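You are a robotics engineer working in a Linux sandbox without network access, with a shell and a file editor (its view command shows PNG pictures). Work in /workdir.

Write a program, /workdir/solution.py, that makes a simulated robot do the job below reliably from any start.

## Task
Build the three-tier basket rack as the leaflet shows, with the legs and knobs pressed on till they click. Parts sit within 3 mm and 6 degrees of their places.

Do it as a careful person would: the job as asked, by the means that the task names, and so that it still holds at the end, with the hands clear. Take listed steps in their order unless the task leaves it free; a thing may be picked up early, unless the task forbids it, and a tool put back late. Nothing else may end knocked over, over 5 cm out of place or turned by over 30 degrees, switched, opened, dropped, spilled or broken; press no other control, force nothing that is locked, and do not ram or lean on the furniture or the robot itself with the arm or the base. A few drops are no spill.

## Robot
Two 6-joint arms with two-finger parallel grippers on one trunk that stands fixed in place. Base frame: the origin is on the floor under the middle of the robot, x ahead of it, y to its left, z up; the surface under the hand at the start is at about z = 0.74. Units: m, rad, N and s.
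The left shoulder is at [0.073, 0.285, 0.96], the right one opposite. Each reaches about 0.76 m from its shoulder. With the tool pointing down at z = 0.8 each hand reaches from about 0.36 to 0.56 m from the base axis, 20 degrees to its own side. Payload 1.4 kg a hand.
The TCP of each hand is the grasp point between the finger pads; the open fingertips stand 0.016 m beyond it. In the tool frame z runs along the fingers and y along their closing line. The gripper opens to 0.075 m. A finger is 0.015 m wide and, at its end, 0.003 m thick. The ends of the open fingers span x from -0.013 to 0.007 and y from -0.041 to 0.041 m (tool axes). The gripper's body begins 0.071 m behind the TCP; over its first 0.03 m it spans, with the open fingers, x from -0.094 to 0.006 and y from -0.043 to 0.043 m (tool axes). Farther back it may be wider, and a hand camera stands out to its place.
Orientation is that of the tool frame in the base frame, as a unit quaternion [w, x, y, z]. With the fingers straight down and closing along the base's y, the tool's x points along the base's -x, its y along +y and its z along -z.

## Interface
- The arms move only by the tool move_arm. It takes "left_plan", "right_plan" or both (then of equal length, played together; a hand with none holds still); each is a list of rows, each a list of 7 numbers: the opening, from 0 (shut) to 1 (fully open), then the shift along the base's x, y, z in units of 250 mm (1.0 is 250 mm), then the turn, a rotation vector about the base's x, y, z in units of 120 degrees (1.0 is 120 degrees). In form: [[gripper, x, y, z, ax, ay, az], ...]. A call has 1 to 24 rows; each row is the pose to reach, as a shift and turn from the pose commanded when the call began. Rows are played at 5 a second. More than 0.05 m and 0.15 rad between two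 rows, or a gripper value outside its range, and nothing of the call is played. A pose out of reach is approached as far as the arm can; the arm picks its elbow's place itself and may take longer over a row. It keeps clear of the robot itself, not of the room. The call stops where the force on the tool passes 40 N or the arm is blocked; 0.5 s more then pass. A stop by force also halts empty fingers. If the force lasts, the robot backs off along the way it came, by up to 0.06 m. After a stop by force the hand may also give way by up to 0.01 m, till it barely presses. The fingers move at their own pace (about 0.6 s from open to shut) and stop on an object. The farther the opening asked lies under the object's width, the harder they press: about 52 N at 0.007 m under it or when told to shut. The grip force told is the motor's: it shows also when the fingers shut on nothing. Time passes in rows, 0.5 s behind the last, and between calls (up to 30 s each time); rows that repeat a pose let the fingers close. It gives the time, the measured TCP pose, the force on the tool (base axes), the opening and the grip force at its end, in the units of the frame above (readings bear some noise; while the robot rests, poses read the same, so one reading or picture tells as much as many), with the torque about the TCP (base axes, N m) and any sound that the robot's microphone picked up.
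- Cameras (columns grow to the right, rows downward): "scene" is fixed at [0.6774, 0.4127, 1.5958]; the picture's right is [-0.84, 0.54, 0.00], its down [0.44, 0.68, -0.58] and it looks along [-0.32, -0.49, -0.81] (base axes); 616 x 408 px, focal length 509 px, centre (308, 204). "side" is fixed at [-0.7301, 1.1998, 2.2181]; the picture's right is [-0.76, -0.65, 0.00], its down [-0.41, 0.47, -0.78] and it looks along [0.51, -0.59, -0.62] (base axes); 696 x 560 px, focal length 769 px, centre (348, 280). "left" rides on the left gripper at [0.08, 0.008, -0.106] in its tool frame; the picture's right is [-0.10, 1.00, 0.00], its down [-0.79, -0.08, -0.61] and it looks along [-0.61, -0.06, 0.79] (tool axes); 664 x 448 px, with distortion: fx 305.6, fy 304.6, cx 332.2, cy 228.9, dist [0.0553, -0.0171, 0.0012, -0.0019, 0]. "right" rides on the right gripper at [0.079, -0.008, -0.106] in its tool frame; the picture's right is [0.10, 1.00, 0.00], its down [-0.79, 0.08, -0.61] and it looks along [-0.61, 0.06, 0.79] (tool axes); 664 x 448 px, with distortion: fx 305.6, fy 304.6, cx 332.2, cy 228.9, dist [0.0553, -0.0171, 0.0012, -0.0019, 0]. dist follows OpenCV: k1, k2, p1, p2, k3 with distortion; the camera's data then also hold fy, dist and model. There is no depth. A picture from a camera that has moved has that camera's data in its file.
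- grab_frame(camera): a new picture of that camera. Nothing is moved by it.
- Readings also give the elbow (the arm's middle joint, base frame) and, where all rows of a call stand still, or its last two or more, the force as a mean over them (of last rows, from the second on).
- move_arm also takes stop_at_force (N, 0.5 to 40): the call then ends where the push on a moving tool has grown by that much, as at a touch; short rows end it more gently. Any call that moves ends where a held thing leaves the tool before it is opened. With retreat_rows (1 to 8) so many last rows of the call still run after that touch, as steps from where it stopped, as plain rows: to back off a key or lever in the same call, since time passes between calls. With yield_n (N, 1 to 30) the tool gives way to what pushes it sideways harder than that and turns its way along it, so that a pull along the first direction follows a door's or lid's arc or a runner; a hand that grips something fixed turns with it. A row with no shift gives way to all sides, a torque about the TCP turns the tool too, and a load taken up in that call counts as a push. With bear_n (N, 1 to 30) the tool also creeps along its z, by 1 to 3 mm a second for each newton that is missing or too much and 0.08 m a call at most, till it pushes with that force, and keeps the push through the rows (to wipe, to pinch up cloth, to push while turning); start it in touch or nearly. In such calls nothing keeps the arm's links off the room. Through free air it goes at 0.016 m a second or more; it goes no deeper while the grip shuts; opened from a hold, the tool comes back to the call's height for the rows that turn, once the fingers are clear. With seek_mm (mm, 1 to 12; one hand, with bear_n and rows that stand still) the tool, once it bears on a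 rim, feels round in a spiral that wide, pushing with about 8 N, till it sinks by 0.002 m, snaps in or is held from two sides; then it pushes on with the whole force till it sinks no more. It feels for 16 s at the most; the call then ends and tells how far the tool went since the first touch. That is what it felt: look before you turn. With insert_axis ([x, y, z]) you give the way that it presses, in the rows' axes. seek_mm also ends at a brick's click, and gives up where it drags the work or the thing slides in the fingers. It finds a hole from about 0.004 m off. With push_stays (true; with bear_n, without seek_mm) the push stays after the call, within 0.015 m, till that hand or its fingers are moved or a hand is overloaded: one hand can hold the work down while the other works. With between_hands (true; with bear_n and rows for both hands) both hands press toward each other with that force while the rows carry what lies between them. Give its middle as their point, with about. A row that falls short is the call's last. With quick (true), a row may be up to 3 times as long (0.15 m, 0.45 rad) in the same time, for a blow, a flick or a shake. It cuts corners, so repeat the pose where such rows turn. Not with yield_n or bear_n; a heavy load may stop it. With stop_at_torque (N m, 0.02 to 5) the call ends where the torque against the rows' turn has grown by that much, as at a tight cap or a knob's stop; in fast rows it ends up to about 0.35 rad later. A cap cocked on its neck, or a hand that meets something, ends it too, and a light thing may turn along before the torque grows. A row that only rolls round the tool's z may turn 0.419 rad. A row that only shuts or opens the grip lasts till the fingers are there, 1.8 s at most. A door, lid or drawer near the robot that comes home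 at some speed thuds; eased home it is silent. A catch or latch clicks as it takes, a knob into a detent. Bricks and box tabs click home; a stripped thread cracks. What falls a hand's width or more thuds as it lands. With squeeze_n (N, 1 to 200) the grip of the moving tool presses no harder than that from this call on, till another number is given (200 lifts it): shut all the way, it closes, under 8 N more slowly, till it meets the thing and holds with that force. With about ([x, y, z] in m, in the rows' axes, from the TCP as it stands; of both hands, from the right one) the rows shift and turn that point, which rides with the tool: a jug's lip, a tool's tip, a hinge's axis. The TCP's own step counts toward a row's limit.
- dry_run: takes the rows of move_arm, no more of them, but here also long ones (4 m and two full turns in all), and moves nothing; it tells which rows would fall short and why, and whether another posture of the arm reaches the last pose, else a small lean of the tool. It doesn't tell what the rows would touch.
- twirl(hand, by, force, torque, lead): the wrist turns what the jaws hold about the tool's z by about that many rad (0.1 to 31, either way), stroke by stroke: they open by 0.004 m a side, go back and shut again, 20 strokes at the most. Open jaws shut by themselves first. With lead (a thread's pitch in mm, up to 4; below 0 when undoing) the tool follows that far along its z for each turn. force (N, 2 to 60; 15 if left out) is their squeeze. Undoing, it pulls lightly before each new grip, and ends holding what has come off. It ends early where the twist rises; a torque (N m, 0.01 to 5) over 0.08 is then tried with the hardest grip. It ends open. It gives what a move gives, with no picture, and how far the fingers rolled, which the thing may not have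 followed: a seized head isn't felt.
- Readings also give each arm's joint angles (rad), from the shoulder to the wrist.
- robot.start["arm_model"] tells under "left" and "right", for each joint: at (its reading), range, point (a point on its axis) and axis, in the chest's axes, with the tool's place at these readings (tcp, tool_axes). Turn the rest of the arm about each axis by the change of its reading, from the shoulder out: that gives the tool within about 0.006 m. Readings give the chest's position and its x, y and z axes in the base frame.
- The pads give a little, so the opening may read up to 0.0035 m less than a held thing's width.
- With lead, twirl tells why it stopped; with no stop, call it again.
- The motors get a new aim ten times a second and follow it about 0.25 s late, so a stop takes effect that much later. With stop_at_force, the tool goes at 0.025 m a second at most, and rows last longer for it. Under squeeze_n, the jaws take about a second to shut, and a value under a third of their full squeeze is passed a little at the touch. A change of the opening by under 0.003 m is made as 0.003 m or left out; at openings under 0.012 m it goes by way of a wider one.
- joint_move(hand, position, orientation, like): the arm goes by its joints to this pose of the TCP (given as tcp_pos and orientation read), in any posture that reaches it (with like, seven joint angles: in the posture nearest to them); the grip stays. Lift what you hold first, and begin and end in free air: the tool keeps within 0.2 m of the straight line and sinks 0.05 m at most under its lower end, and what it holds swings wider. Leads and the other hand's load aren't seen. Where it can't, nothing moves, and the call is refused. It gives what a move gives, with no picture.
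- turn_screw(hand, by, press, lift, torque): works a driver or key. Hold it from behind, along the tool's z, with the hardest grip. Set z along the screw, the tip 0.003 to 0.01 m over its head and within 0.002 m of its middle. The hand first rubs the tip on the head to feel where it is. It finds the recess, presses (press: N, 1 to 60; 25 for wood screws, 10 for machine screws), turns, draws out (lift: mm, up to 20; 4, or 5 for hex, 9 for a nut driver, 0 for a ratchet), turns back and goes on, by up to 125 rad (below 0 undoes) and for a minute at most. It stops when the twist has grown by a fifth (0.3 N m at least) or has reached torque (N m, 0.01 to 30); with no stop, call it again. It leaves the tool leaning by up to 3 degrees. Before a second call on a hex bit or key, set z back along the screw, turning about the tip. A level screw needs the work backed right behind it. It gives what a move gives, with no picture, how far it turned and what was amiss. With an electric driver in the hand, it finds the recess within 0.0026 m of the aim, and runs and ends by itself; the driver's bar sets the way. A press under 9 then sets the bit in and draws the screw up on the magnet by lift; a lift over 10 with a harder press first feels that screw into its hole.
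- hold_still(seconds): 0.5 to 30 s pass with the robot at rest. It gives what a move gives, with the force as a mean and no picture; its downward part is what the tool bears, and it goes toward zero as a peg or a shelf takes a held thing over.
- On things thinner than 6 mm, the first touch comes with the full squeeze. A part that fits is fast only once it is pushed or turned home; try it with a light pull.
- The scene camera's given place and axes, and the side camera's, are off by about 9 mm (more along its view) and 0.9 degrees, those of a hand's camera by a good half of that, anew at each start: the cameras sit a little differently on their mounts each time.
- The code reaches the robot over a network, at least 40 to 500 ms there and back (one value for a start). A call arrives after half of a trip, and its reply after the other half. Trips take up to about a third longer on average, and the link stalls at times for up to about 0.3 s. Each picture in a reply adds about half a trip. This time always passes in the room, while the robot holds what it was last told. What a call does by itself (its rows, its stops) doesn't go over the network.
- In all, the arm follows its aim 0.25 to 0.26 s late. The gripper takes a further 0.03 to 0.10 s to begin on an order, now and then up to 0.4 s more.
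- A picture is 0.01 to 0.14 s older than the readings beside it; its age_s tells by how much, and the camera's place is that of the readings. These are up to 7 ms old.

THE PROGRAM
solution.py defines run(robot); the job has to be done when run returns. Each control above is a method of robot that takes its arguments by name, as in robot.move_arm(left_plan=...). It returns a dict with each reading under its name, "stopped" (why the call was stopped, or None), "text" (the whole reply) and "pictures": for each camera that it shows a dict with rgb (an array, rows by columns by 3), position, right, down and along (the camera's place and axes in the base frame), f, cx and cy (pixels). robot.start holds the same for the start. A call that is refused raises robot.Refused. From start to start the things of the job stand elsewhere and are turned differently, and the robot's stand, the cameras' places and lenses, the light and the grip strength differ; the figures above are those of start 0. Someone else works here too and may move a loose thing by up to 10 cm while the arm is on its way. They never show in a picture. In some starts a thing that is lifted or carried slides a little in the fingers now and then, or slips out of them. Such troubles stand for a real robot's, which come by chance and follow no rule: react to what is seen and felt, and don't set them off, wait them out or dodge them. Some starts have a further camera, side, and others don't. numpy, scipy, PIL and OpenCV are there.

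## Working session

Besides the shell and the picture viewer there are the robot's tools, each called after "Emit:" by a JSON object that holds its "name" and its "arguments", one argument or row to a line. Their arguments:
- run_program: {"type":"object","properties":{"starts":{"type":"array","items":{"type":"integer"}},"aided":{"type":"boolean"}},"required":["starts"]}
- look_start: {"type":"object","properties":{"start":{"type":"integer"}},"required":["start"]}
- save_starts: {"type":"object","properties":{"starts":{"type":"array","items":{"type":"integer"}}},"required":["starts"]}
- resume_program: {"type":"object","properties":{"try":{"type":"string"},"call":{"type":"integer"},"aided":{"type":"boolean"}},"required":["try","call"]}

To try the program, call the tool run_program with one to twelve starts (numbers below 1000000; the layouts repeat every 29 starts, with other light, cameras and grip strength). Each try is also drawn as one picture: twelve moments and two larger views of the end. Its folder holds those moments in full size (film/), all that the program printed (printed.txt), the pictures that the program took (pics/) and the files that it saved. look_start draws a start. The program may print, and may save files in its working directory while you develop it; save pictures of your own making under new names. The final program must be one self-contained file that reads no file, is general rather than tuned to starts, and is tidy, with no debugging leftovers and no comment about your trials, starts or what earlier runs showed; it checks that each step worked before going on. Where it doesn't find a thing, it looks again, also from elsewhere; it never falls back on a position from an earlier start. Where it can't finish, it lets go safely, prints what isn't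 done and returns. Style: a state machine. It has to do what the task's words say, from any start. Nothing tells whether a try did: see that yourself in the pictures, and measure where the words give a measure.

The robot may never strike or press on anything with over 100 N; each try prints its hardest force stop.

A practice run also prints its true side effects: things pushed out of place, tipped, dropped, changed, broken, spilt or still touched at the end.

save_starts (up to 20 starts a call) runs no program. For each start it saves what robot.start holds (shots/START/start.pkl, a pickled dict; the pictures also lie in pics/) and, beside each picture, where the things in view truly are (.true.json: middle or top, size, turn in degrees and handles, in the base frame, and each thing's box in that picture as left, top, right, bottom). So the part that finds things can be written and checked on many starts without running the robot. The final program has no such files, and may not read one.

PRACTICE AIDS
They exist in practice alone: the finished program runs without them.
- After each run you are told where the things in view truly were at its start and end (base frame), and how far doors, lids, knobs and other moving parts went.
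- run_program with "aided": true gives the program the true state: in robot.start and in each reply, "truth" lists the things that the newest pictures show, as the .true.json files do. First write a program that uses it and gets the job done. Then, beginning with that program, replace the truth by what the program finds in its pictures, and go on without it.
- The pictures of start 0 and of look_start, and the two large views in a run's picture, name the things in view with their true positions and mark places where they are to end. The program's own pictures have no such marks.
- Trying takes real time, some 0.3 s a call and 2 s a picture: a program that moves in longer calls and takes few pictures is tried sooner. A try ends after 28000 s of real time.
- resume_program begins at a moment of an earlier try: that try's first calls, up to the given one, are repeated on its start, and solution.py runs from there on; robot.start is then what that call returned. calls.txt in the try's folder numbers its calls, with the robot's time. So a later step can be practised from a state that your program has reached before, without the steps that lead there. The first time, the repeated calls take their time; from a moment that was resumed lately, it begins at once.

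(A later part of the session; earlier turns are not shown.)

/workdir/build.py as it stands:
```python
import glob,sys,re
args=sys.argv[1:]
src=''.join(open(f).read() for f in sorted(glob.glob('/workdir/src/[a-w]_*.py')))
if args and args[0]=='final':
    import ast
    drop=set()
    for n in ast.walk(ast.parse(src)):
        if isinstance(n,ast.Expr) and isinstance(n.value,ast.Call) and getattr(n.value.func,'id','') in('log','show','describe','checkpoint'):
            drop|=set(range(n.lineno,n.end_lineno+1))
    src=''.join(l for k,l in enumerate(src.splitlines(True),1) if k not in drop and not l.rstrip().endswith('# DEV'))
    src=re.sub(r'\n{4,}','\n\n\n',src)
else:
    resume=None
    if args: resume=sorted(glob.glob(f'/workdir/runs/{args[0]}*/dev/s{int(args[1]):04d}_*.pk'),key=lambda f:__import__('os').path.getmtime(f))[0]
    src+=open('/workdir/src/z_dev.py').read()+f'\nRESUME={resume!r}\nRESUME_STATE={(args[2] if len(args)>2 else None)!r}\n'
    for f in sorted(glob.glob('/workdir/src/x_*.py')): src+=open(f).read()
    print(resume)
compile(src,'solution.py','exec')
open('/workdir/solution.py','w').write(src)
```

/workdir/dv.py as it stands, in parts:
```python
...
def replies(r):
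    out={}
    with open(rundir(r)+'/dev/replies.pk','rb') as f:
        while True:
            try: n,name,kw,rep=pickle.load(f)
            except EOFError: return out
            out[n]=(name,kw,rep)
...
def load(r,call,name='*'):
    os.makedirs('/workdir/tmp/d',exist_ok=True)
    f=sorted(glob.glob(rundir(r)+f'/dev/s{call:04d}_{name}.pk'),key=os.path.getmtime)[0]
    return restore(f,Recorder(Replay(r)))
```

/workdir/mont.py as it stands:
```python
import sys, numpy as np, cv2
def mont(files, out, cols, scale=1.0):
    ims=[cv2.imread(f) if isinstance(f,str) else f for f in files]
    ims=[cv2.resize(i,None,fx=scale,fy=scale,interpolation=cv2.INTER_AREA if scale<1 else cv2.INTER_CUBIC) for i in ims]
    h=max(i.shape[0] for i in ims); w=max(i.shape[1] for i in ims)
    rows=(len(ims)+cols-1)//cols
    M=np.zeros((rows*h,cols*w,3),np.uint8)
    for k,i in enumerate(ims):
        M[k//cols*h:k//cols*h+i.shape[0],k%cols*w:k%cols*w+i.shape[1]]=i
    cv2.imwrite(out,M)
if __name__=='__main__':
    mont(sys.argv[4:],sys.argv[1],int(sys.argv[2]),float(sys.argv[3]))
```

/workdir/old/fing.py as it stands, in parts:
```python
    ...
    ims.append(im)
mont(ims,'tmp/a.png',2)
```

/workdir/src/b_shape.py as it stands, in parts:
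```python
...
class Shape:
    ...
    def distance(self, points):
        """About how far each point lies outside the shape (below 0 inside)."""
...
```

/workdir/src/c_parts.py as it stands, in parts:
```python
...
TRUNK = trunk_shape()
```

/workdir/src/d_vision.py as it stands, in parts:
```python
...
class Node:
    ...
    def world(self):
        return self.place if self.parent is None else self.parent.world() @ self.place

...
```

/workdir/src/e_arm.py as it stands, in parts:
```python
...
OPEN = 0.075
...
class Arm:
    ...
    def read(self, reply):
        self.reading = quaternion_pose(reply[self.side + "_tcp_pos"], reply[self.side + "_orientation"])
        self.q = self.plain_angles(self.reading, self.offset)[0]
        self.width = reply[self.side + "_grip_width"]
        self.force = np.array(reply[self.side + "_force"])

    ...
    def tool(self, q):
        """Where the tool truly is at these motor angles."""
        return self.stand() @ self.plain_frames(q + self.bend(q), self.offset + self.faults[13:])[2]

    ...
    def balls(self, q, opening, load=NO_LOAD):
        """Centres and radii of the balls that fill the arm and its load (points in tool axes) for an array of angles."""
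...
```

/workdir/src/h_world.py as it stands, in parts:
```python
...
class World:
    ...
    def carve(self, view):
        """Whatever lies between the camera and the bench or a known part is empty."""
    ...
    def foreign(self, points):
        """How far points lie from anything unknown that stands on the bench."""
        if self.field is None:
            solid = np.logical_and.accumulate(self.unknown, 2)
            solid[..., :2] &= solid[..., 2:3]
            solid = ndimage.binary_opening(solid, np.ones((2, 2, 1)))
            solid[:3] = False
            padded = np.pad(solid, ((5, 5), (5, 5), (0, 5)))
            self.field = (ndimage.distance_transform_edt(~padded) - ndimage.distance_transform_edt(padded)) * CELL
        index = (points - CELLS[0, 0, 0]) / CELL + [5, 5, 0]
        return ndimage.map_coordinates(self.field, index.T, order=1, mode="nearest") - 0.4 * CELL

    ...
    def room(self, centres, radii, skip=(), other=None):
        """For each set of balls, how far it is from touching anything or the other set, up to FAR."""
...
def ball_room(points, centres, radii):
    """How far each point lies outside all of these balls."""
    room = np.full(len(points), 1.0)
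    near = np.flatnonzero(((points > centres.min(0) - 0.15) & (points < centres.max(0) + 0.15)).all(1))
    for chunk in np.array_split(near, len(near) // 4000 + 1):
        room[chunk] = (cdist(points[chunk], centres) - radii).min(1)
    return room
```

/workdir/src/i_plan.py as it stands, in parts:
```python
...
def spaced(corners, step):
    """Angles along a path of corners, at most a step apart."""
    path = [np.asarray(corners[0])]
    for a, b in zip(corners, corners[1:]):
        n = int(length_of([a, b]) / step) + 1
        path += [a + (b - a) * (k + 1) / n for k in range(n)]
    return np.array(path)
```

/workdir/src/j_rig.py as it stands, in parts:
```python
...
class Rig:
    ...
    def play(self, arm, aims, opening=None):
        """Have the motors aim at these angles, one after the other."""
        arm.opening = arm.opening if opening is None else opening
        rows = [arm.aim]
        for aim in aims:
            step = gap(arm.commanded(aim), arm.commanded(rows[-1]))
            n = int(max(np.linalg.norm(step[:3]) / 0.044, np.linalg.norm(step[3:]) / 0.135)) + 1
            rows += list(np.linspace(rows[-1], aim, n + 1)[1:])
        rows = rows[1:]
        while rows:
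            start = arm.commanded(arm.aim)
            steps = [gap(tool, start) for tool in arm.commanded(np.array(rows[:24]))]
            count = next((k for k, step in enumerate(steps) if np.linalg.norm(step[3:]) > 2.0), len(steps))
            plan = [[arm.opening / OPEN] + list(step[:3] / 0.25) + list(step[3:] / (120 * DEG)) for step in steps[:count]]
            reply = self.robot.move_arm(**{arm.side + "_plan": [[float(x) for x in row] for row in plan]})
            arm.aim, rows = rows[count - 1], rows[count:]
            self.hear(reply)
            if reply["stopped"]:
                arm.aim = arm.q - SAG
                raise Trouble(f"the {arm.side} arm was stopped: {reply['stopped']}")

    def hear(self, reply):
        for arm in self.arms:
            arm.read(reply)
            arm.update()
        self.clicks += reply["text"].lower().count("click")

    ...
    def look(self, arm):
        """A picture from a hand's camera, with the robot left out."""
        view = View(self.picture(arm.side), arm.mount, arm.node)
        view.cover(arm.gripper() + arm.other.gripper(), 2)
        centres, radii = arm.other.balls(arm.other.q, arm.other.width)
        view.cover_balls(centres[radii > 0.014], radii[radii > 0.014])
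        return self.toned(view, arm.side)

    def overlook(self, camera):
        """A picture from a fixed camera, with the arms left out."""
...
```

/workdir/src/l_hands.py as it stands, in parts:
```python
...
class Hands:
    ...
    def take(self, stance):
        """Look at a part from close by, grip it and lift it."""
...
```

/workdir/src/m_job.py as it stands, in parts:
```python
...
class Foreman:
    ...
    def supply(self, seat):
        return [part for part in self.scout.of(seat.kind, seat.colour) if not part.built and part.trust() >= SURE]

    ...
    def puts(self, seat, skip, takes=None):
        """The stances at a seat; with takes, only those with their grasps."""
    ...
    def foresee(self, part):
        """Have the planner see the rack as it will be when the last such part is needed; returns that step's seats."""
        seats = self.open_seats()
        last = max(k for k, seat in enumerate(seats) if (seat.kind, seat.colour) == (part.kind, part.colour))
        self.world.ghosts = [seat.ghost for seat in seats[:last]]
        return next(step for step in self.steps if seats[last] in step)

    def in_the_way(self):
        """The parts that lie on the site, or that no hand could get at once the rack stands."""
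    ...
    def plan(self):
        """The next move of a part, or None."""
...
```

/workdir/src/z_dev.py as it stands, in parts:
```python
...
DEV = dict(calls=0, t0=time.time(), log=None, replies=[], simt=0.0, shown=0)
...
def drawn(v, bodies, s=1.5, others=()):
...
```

Emit:
{"name": "run_program", "arguments": {
  "starts": [0]
}}

```text
start 0: the program ran to its end; ended at 1 s after 1 calls; force stops 0; side effects: none; picture: runs/009_start0/film.png
truly, at the start (base frame, m): rack basket middle [0.55, -0.167, 0.767], turned 7.0 degrees; basket divider middle [0.323, -0.541, 0.771], turned -81.0 degrees; rack basket middle [0.544, 0.158, 0.767], turned 138.0 degrees; basket divider middle [0.359, -0.535, 0.771], turned -81.0 degrees; rack basket middle [0.544, -0.395, 0.767], turned -102.0 degrees; basket divider middle [0.394, -0.529, 0.771], turned -81.0 degrees; cutlery cup middle [0.329, -0.378, 0.762], turned -55.0 degrees; cutlery cup middle [0.369, -0.158, 0.762], turned 148.0 degrees; rack leg middle [0.445, -0.022, 0.75], turned -89.0 degrees; rack leg middle [0.261, -0.298, 0.75], turned -14.0 degrees; rack leg middle [0.378, 0.271, 0.75], turned 55.0 degrees; rack leg middle [0.35, -0.067, 0.75], turned 8.0 degrees; rack leg middle [0.304, 0.129, 0.75], turned 77.0 degrees; rack leg middle [0.314, 0.219, 0.75], turned 88.0 degrees; rack leg middle [0.376, -0.005, 0.75], turned -12.0 degrees; rack leg middle [0.273, -0.105, 0.75], turned 82.0 degrees
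truly, at the end (base frame, m): rack basket middle [0.55, -0.167, 0.767], turned 7.0 degrees; basket divider middle [0.323, -0.541, 0.771], turned -81.0 degrees; rack basket middle [0.544, 0.158, 0.767], turned 138.0 degrees; basket divider middle [0.359, -0.535, 0.771], turned -81.0 degrees; rack basket middle [0.544, -0.395, 0.767], turned -102.0 degrees; basket divider middle [0.394, -0.529, 0.771], turned -81.0 degrees; cutlery cup middle [0.329, -0.378, 0.762], turned -55.0 degrees; cutlery cup middle [0.369, -0.158, 0.762], turned 148.0 degrees; rack leg middle [0.445, -0.022, 0.75], turned -89.0 degrees; rack leg middle [0.261, -0.298, 0.75], turned -14.0 degrees; rack leg middle [0.378, 0.271, 0.75], turned 55.0 degrees; rack leg middle [0.35, -0.067, 0.75], turned 8.0 degrees; rack leg middle [0.304, 0.129, 0.75], turned 77.0 degrees; rack leg middle [0.314, 0.219, 0.75], turned 88.0 degrees; rack leg middle [0.376, -0.005, 0.75], turned -12.0 degrees; rack leg middle [0.273, -0.105, 0.75], turned 82.0 degrees
the right arm finds no free way
the left arm finds no free way
the left arm finds no free way
the right arm finds no free way
the left arm finds no free way
the left arm finds no free way
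not done: green basket, white divider, white leg, white leg, white leg, white leg, yellow basket, white divider, white leg, white leg, white leg, white leg, red basket, white divider, black knob, black knob, black knob, black knob, blue cup, blue cup
calls 1 sim 0.0 cpu 2 real 2
```

```bash
cd /workdir && cat > d1.py <<'E'
exec(open('dv.py').read())
job,state=load('009',0)
W=job.world; W.carve(job.rig.overlook('scene'))
for a in job.rig.arms:
    o=a.other.balls(a.other.q,a.other.opening)
    for q in(a.q,a.parking):
        c,r=a.balls(q,OPEN); print(a.side,q,W.room(c,r,(),o),W.room(c,r), (W.foreign(c)-r).min(),(TRUNK.distance(c)-r).min(), (ball_room(c,*o)-r).min())
    p=spaced([a.q,a.parking],.1); c,r=a.balls(p,OPEN); print(W.room(c,r,(),o)*1e3)
print(W.unknown.mean())
E
python3 d1.py
```

```text
left [-0.87  0.51  0.9   1.72 -0.01 -0.87] -0.0020000000000000018 -0.0020000000000000018 -0.0020000000000000018 0.026942474370179527 0.11966080168507484
left [ 0.46  0.01  1.33  1.62 -0.    0.01] -0.006000000000000005 -0.006000000000000005 -0.006000000000000005 0.03824020450127912 0.94
[-2.   -2.   -2.   -2.   -2.   -2.   -2.   -2.   -2.   -2.   -2.   -1.3  -4.13 -5.65 -6.   -6.  ]
right [ 0.14  0.04  1.61  1.49 -0.01  0.14] -0.0020000000000000018 -0.0020000000000000018 -0.0020000000000000018 0.03821688741102163 0.11966080168507484
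right [-0.46  0.01  1.33  1.62  0.   -0.01] -0.0020000000000000018 -0.0020000000000000018 -0.0020000000000000018 0.03824616903088023 0.94
[-2. -2. -2. -2. -2. -2. -2. -2.]
0.6714941320307839
```

```bash
cd /workdir && cat > ed.py <<'E'
def sub(f,a,b,n=1):
    f='/workdir/src/'+f if not f.startswith('/') else f
    import glob
    f=glob.glob(f+'*')[0] if not f.endswith('.py') else f
    s=open(f).read(); assert a in s,(f,a); assert n==0 or s.count(a)==1,(f,a,s.count(a)); open(f,'w').write(s.replace(a,b))
def between(f,a,b,new):
    import glob
    f=glob.glob('/workdir/src/'+f+'*')[0]
    s=open(f).read(); assert s.count(a)==1,(f,a,s.count(a)); i=s.index(a); j=s.index(b,i+1) if b else len(s); open(f,'w').write(s[:i]+new+s[j:])
E
python3 - <<'E'
from ed import *
sub('h_','((5, 5), (5, 5), (0, 5))','((10, 10), (10, 10), (0, 10))')
sub('h_','[5, 5, 0]','[10, 10, 0]')
E
python3 d1.py; python3 build.py
```

```text
left [-0.87  0.51  0.9   1.72 -0.01 -0.87] 0.04 0.04 0.048 0.026942474370179527 0.11966080168507484
left [ 0.46  0.01  1.33  1.62 -0.    0.01] 0.04 0.04 0.043999999999999984 0.03824020450127912 0.94
[40. 40. 40. 40. 40. 40. 40. 40. 40. 40. 40. 40. 40. 40. 40. 40.]
right [ 0.14  0.04  1.61  1.49 -0.01  0.14] 0.028102410580598307 0.028102410580598307 0.028102410580598307 0.03821688741102163 0.11966080168507484
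right [-0.46  0.01  1.33  1.62  0.   -0.01] 0.04 0.04 0.04779936242315086 0.03824616903088023 0.94
[28.1 40.  40.  40.  40.  40.  40.  40. ]
0.6714941320307839
None
```

Emit:
{"name": "run_program", "arguments": {
  "starts": [0]
}}

```text
start 0: the program ran to its end; ended at 404 s after 126 calls; force stops 0; side effects: none; picture: runs/010_start0/film.png
truly, at the start (base frame, m): rack basket middle [0.55, -0.167, 0.767], turned 7.0 degrees; basket divider middle [0.323, -0.541, 0.771], turned -81.0 degrees; rack basket middle [0.544, 0.158, 0.767], turned 138.0 degrees; basket divider middle [0.359, -0.535, 0.771], turned -81.0 degrees; rack basket middle [0.544, -0.395, 0.767], turned -102.0 degrees; basket divider middle [0.394, -0.529, 0.771], turned -81.0 degrees; cutlery cup middle [0.329, -0.378, 0.762], turned -55.0 degrees; cutlery cup middle [0.369, -0.158, 0.762], turned 148.0 degrees; rack leg middle [0.445, -0.022, 0.75], turned -89.0 degrees; rack leg middle [0.261, -0.298, 0.75], turned -14.0 degrees; rack leg middle [0.378, 0.271, 0.75], turned 55.0 degrees; rack leg middle [0.35, -0.067, 0.75], turned 8.0 degrees; rack leg middle [0.304, 0.129, 0.75], turned 77.0 degrees; rack leg middle [0.314, 0.219, 0.75], turned 88.0 degrees; rack leg middle [0.376, -0.005, 0.75], turned -12.0 degrees; rack leg middle [0.273, -0.105, 0.75], turned 82.0 degrees
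truly, at the end (base frame, m): rack basket middle [0.55, -0.167, 0.767], turned 7.0 degrees; basket divider middle [0.323, -0.541, 0.771], turned -81.0 degrees; rack basket middle [0.544, 0.158, 0.767], turned 138.0 degrees; basket divider middle [0.359, -0.535, 0.771], turned -81.0 degrees; rack basket middle [0.544, -0.395, 0.767], turned -102.0 degrees; basket divider middle [0.394, -0.529, 0.771], turned -81.0 degrees; cutlery cup middle [0.329, -0.378, 0.762], turned -55.0 degrees; cutlery cup middle [0.369, -0.158, 0.762], turned 148.0 degrees; rack leg middle [0.445, -0.022, 0.75], turned -89.0 degrees; rack leg middle [0.261, -0.298, 0.75], turned -14.0 degrees; rack leg middle [0.378, 0.271, 0.75], turned 55.0 degrees; rack leg middle [0.378, 0.393, 0.75], turned -174.0 degrees; rack leg middle [0.304, 0.129, 0.75], turned 77.0 degrees; rack leg middle [0.314, 0.219, 0.75], turned 88.0 degrees; rack leg middle [0.273, -0.105, 0.75], turned 82.0 degrees; corner knob middle [0.412, -0.34, 0.752], turned 119.0 degrees
the leg can't be made out
the leg can't be made out
the leg can't be made out
the leg can't be made out
the leg can't be made out
the leg can't be made out
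not done: green basket, white divider, white leg, white leg, white leg, white leg, yellow basket, white divider, white leg, white leg, white leg, white leg, red basket, white divider, black knob, black knob, black knob, black knob, blue cup, blue cup
calls 126 sim 403.6 cpu 52 real 411
```

```bash
cd /workdir && cut -c1-230 runs/010_start0/log.txt | head -150
```

```text
[0 0s 1c] STATE survey
[35 95s 10c] STATE search
[35 95s 10c] missing [('holder', 'wood'), ('divider', 'white'), ('leg', 'white')]
[39 114s 10c] STATE search
[39 114s 10c] missing [('holder', 'wood'), ('divider', 'white'), ('leg', 'white')]
[41 120s 10c] STATE search
[41 120s 11c] missing [('holder', 'wood'), ('divider', 'white'), ('leg', 'white')]
[44 130s 11c] STATE search
[44 130s 11c] missing [('leg', 'white')]
[47 139s 11c] STATE search
[47 139s 11c] missing [('leg', 'white')]
[50 148s 12c] STATE search
[50 148s 12c] missing [('leg', 'white')]
[53 158s 12c] STATE search
[53 158s 12c] missing []
[53 158s 13c] site [0.42 0.  ] 90.0
[53 158s 13c] STATE decide
[53 158s 13c] blocking ['leg', 'leg', 'leg']
[53 158s 18c] aside leg 8.907395733039332
[53 158s 18c] PLAN white leg l c1.0 at[357.   3. 756.] tilt0 ->  spot l c1.0 at[410. 493. 756.] tilt0 grasp [-7.  0. 17.] [1. 0. 0.]
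[53 158s 18c] STATE take
[57 176s 18c] focus leg shown 1.00 score 0.93
[57 176s 18c] restance [ 2.3  -2.62  0.   -0.    0.    0.86]
[59 180s 18c] at grasp [ 0.56 -0.2   0.63 -0.09  0.21 -0.17]
[60 182s 18c] closed 18.9 20.0
[61 184s 18c] STATE put
[64 194s 19c]   fit Node [-0.86  0.03  1.41 -0.   -0.78 -0.34] [0.39 0.14 0.7  0.69 0.53 0.32]
[64 194s 19c]   seen leg shown 0.48 score 0.94
[66 198s 19c] laid [ 2.05  1.24  2.99  0.07 -0.47 -0.14]
[69 202s 19c] focus leg shown 1.00 score 0.97
[69 202s 19c] STATE decide
[69 202s 20c] blocking ['leg', 'leg']
[69 202s 24c] aside leg 9.078522071129107
[69 202s 24c] PLAN white leg l c1.0 at[365. -64. 756.] tilt0 ->  spot l c1.0 at[377. 410. 756.] tilt0 grasp [-7.  0. 48.] [1. 0. 0.]
[69 202s 24c] STATE take
[72 216s 24c] focus leg shown 1.00 score 0.96
[72 216s 24c] restance [ 0.92  0.57  0.    0.    0.   -0.08]
[74 221s 24c] at grasp [ 0.53 -0.05  1.47 -0.07 -0.15  0.04]
[75 223s 24c] closed 18.700000000000003 20.0
[76 224s 24c] STATE put
[79 234s 25c]   fit Node [-4.02  0.   -1.13 -0.   -0.79  0.21] [0.37 0.19 0.83 0.69 1.41 0.29]
[79 234s 25c]   seen leg shown 0.69 score 0.71
[81 239s 25c] laid [ 0.28  2.3   0.1   0.1   0.01 -0.01]
[84 242s 25c] focus leg shown 1.00 score 0.85
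[84 242s 25c] STATE decide
[84 242s 26c] blocking ['leg']
[84 242s 29c] aside leg 9.382451593275524
[84 242s 29c] PLAN white leg l c1.0 at[446.   0. 756.] tilt0 ->  spot l c1.1 at[282. 473. 756.] tilt0 grasp [-7.  0. 17.] [1. 0. 0.]
[84 242s 29c] STATE take
[87 257s 29c] focus leg shown 0.00 score 0.00
[87 257s 29c] PRINT the leg can't be made out
[87 257s 29c] STATE recover
[87 257s 29c] STATE search
[87 257s 29c] missing [('leg', 'white')]
[90 267s 30c] STATE search
[90 267s 30c] missing []
[90 267s 30c] site [0.42 0.  ] 90.0
[90 267s 30c] STATE decide
[90 267s 31c] blocking ['leg']
[90 267s 33c] aside leg 9.28925992389289
[90 267s 33c] PLAN white leg l c1.0 at[448.  -1. 756.] tilt0 ->  spot l c1.0 at[275. 490. 756.] tilt0 grasp [-7.  0. 17.] [1. 0. 0.]
[90 267s 33c] STATE take
[93 281s 33c] focus leg shown 0.00 score 0.00
[93 281s 33c] PRINT the leg can't be made out
[93 281s 33c] STATE recover
[93 281s 33c] STATE search
[93 281s 33c] missing [('leg', 'white')]
[98 296s 34c] STATE search
[98 296s 34c] missing []
[98 296s 34c] site [0.42 0.  ] 90.0
[98 296s 34c] STATE decide
[98 296s 35c] blocking ['leg']
[98 296s 37c] aside leg 9.180861996728074
[98 296s 37c] PLAN white leg l c1.0 at[448.   1. 756.] tilt0 ->  spot l c1.1 at[326. 484. 756.] tilt0 grasp [-7.  0. 17.] [1. 0. 0.]
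[98 296s 37c] STATE take
[102 315s 37c] focus leg shown 0.00 score 0.00
[102 315s 37c] PRINT the leg can't be made out
[102 315s 37c] STATE recover
[102 315s 37c] STATE search
[102 315s 37c] missing [('leg', 'white')]
[107 330s 37c] STATE search
[107 330s 37c] missing [('leg', 'white')]
[110 340s 38c] STATE search
[110 340s 38c] missing []
[110 340s 38c] site [0.42 0.  ] 90.0
[110 340s 38c] STATE decide
[110 340s 39c] blocking ['leg']
[110 340s 42c] aside leg 9.300575954638761
[110 340s 42c] PLAN white leg l c1.0 at[448.   1. 756.] tilt0 ->  spot l c1.0 at[305. 441. 756.] tilt0 grasp [-7.  0. 17.] [1. 0. 0.]
[110 340s 42c] STATE take
[114 358s 42c] focus leg shown 0.00 score 0.00
[114 358s 42c] PRINT the leg can't be made out
[114 358s 42c] STATE recover
[114 358s 42c] STATE search
[114 358s 42c] missing [('leg', 'white')]
[116 363s 43c] STATE search
[116 363s 43c] missing [('leg', 'white')]
[120 377s 43c] STATE search
[120 377s 43c] missing [('leg', 'white')]
[120 377s 43c] site [0.42 0.  ] 90.0
[120 377s 43c] STATE decide
[120 377s 44c] blocking ['leg']
[120 377s 48c] aside leg 9.307386801736502
[120 377s 48c] PLAN white leg l c1.0 at[448.   1. 756.] tilt0 ->  spot l c1.1 at[277. 499. 756.] tilt0 grasp [-7.  0. 17.] [1. 0. 0.]
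[120 377s 48c] STATE take
[124 396s 48c] focus leg shown 0.00 score 0.00
[124 396s 48c] PRINT the leg can't be made out
[124 396s 48c] STATE recover
[124 396s 48c] STATE search
[124 396s 48c] missing [('leg', 'white')]
[124 396s 48c] site [0.42 0.  ] 90.0
[124 396s 48c] STATE decide
[124 396s 49c] blocking ['leg']
[124 396s 52c] aside leg 9.261399164753355
[124 396s 52c] PLAN white leg l c1.0 at[448.   1. 756.] tilt0 ->  spot l c0.9 at[289. 472. 756.] tilt0 grasp [-7.  0. 17.] [1. 0. 0.]
[124 396s 52c] STATE take
[126 404s 52c] focus leg shown 0.00 score 0.00
[126 404s 52c] PRINT the leg can't be made out
[126 404s 52c] STATE recover
[126 404s 52c] STATE give_up
[126 404s 52c] PRINT not done: green basket, white divider, white leg, white leg, white leg, white leg, yellow basket, white divider, white leg, white leg, white leg, white leg, red basket, white divider, black knob, black knob, b
```

View /workdir/runs/010_start0/film.png

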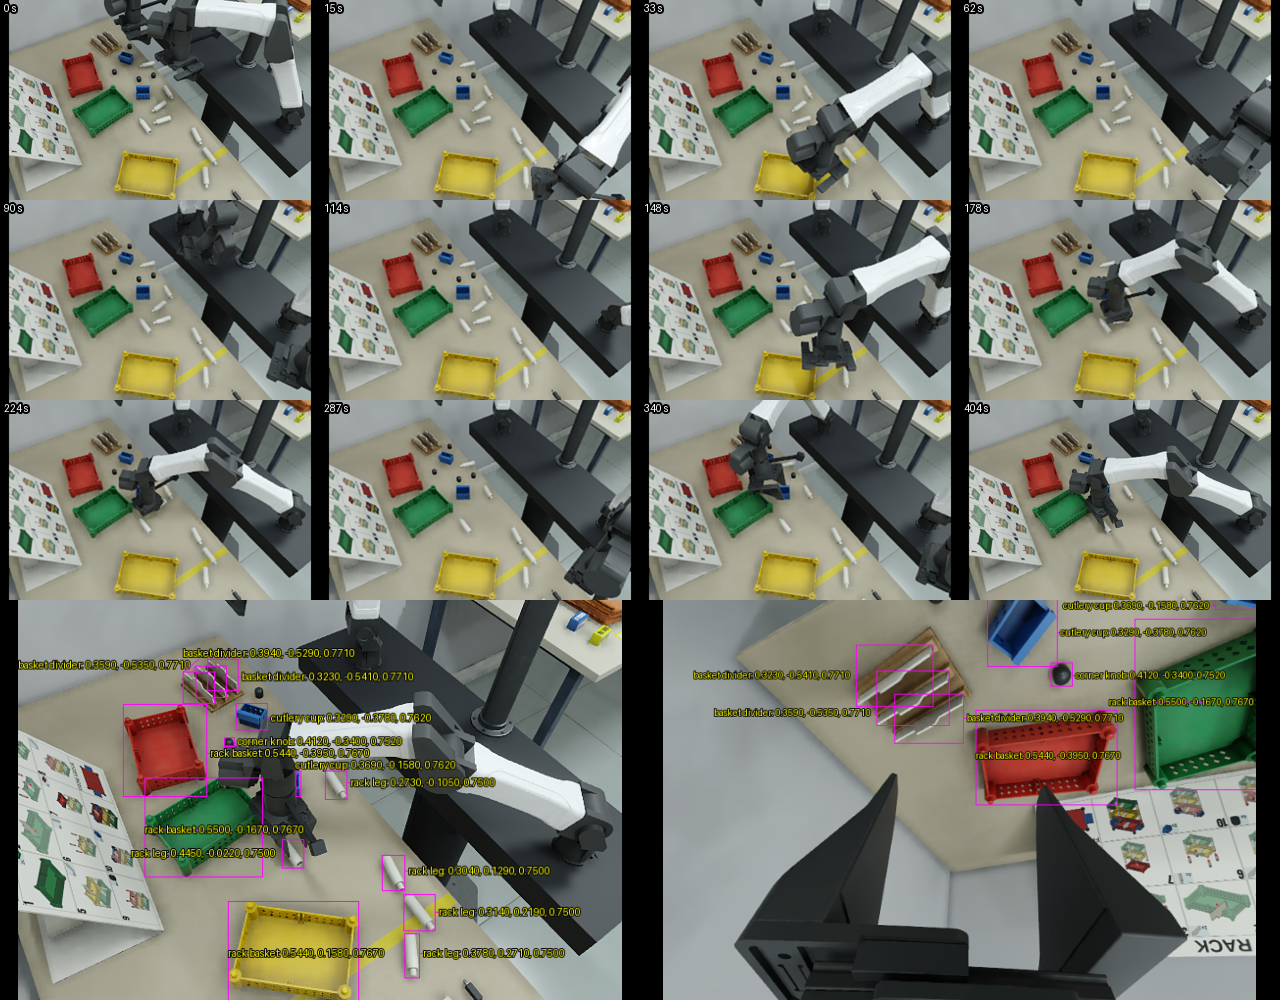

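```bash
cd /workdir && ls runs/010_start0/dev | head -80 | tr '\n' ' '; cat > d1.py <<'E'
exec(open('dv.py').read())
job,state=load('010',84,'take')
R=replies('010'); rig=job.rig
DEV['calls']=86; rig.hear(R[86][2]); a=rig.arms[0]
v=rig.look(a); im=drawn(v,[job.plan.take.at],1); im[v.open==0]//=3
mont([im]+sorted(glob.glob('runs/010_start0/dev/v*.jpg')),'tmp/a.png',2,.8)
job,state=load('010',53,'decide'); F=job.foreman
part=F.in_the_way()[0]
seats=F.foresee(part); print(len(F.world.ghosts))
for s in seats:
    p=F.puts(s,[part,s.ghost]+F.supply(F.site)); print(len(p),[(x.arm.side[0],round(x.cost,1),x.grasp.tool[2,2].round(2)) for x in p[:6]])
E
python3 d1.py
```

```text
replies.pk s0000_survey.pk s0035_search.pk s0039_search.pk s0041_search.pk s0044_search.pk s0047_search.pk s0050_search.pk s0053_decide.pk s0053_search.pk s0053_take.pk s0061_put.pk s0069_decide.pk s0069_take.pk s0076_put.pk s0084_decide.pk s0084_take.pk s0087_recover.pk s0087_search.pk s0090_decide.pk s0090_search.pk s0090_take.pk s0093_recover.pk s0093_search.pk s0098_decide.pk s0098_search.pk s0098_take.pk s0102_recover.pk s0102_search.pk s0107_search.pk s0110_decide.pk s0110_search.pk s0110_take.pk s0114_recover.pk s0114_search.pk s0116_search.pk s0120_decide.pk s0120_search.pk s0120_take.pk s0124_decide.pk s0124_recover.pk s0124_search.pk s0124_take.pk s0126_give_up.pk s0126_recover.pk start.pk v0064_1.jpg v0079_2.jpg 11
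133 [('r', np.float64(0.2), np.float64(-0.94)), ('r', np.float64(0.2), np.float64(-0.94)), ('r', np.float64(0.3), np.float64(-0.94)), ('r', np.float64(0.3), np.float64(-0.87)), ('r', np.float64(0.3), np.float64(-0.87)), ('r', np.float64(0.3), np.float64(-0.94))]
221 [('r', np.float64(0.2), np.float64(-0.98)), ('r', np.float64(0.2), np.float64(-0.98)), ('r', np.float64(0.2), np.float64(-0.94)), ('r', np.float64(0.2), np.float64(-0.94)), ('r', np.float64(0.2), np.float64(-0.98)), ('l', np.float64(0.2), np.float64(-0.94))]
149 [('l', np.float64(0.2), np.float64(-0.94)), ('l', np.float64(0.2), np.float64(-0.94)), ('l', np.float64(0.2), np.float64(-0.94)), ('l', np.float64(0.3), np.float64(-0.87)), ('l', np.float64(0.3), np.float64(-0.98)), ('l', np.float64(0.3), np.float64(-0.94))]
205 [('l', np.float64(0.2), np.float64(-0.98)), ('l', np.float64(0.2), np.float64(-0.98)), ('l', np.float64(0.2), np.float64(-0.94)), ('l', np.float64(0.2), np.float64(-0.98)), ('l', np.float64(0.2), np.float64(-0.94)), ('l', np.float64(0.2), np.float64(-0.94))]
```

View /workdir/tmp/a.png

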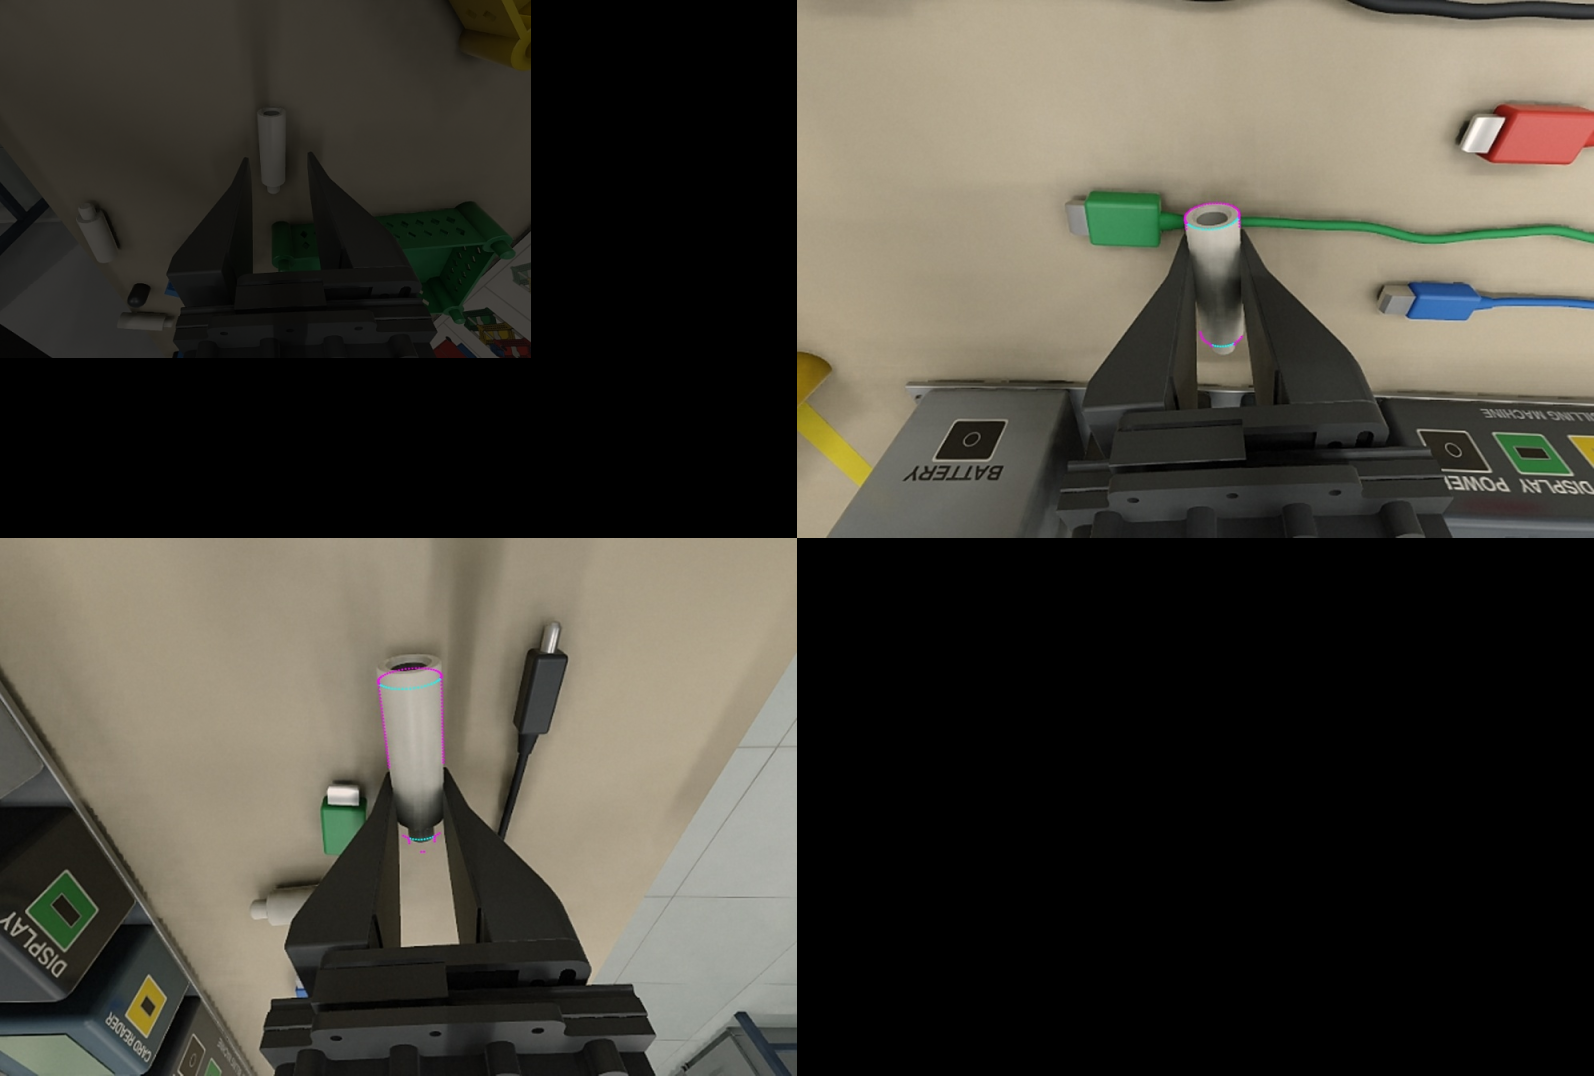

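```bash
cd /workdir && cat > d1.py <<'E'
exec(open('dv.py').read())
R=replies('010'); t=0
for n in range(1,70):
    name,kw,rep=R[n]
    if name=='move_arm':
        p=np.array(list(kw.values())[0]); d=np.diff(np.vstack([np.zeros(7),p]),axis=0)
        print(n,list(kw)[0][0],len(p),'%.1f'%(rep['time']-t),'mm/row %.0f rad/row %.2f'%(np.linalg.norm(d[:,1:4],axis=1).mean()*250,np.linalg.norm(d[:,4:],axis=1).mean()*2.09),end=' | '); t=rep['time']
print(R[60][2]['text'])
ims=[cv2.imdecode(R[n][2]['pictures']['left']['rgb'],1)[...,::-1] for n in(64,79)]
mont([ims[0][140:220,305:385],ims[1][70:150,300:380]],'tmp/a.png',2,7)
E
python3 d1.py
```

```text
2 r 10 3.5 mm/row 18 rad/row 0.05 | 3 l 22 5.4 mm/row 21 rad/row 0.02 | 6 l 17 5.9 mm/row 11 rad/row 0.08 | 8 l 23 6.1 mm/row 18 rad/row 0.02 | 10 l 19 5.4 mm/row 13 rad/row 0.09 | 12 l 24 6.6 mm/row 3 rad/row 0.08 | 13 l 9 2.6 mm/row 4 rad/row 0.04 | 15 l 23 6.3 mm/row 19 rad/row 0.09 | 17 l 16 4.7 mm/row 4 rad/row 0.05 | 19 l 16 4.8 mm/row 5 rad/row 0.07 | 21 l 16 4.8 mm/row 7 rad/row 0.06 | 23 l 21 5.7 mm/row 23 rad/row 0.09 | 24 l 4 1.7 mm/row 17 rad/row 0.09 | 25 r 24 5.7 mm/row 14 rad/row 0.05 | 27 r 22 6.3 mm/row 17 rad/row 0.03 | 29 r 24 6.6 mm/row 21 rad/row 0.04 | 30 r 1 1.1 mm/row 1 rad/row 0.00 | 32 r 24 6.8 mm/row 11 rad/row 0.08 | 34 r 17 5.0 mm/row 4 rad/row 0.05 | 36 r 24 12.4 mm/row 16 rad/row 0.05 | 37 r 3 1.5 mm/row 16 rad/row 0.05 | 38 l 22 5.3 mm/row 12 rad/row 0.04 | 40 l 22 6.2 mm/row 7 rad/row 0.05 | 42 l 14 4.7 mm/row 11 rad/row 0.09 | 43 r 18 4.5 mm/row 12 rad/row 0.06 | 45 r 11 4.1 mm/row 19 rad/row 0.08 | 46 l 22 5.3 mm/row 12 rad/row 0.04 | 48 l 24 6.5 mm/row 19 rad/row 0.04 | 49 l 8 2.6 mm/row 7 rad/row 0.03 | 51 l 14 4.7 mm/row 20 rad/row 0.05 | 52 r 19 4.8 mm/row 17 rad/row 0.05 | 54 r 12 10.2 mm/row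 26 rad/row 0.07 | 55 l 24 5.8 mm/row 24 rad/row 0.03 | 56 l 5 1.9 mm/row 3 rad/row 0.02 | 58 l 3 2.3 mm/row 9 rad/row 0.01 | 59 l 9 2.7 mm/row 6 rad/row 0.01 | 60 l 2 1.6 mm/row 0 rad/row 0.00 | 61 l 3 1.5 mm/row 10 rad/row 0.00 | 62 l 24 6.1 mm/row 26 rad/row 0.03 | 63 l 16 4.1 mm/row 14 rad/row 0.02 | 65 l 2 2.0 mm/row 9 rad/row 0.01 | 66 l 8 2.5 mm/row 3 rad/row 0.01 | 67 l 2 1.5 mm/row 0 rad/row 0.00 | 68 l 5 1.9 mm/row 12 rad/row 0.00 | time: 182.1
left_tcp_pos: [0.3549, -0.0083, 0.7591]
left_orientation: [-0.003, 0.111, 0.993, -0.03]
left_force: [-0.3, 0.0, 0.9]
left_mean force: [-0.33, 0.16, 0.79]
left_wrist_torque: [0.02, 0.03, -0.01]
left_grip_width: 0.0189
left_finger_force: 52.7
left_joint angles: [0.737, 0.939, 0.0, 1.353, 0.82, 1.518, 0.515]
left_elbow: [0.233, 0.143, 1.116]
right_tcp_pos: [0.3007, -0.4191, 1.0409]
right_orientation: [0.093, 0.221, 0.971, -0.025]
right_force: [1.9, 0.0, -0.7]
right_mean force: [1.02, -0.13, -0.74]
right_wrist_torque: [-0.04, -0.03, -0.04]
right_grip_width: 0.075
right_finger_force: 0.1
right_joint angles: [-0.456, 0.005, 0.0, 1.56, 1.384, 1.576, -0.009]
right_elbow: [0.079, -0.3091, 1.224]
left joints allow a turn about the tool's z of: [2.618, -1.571]
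chest position: [-0.0001, -0.0, 0.96]
chest axes: [[1.0, 0.0, 0.0], [0.0, 1.0, 0.0], [0.0, 0.0, 1.0]]
```

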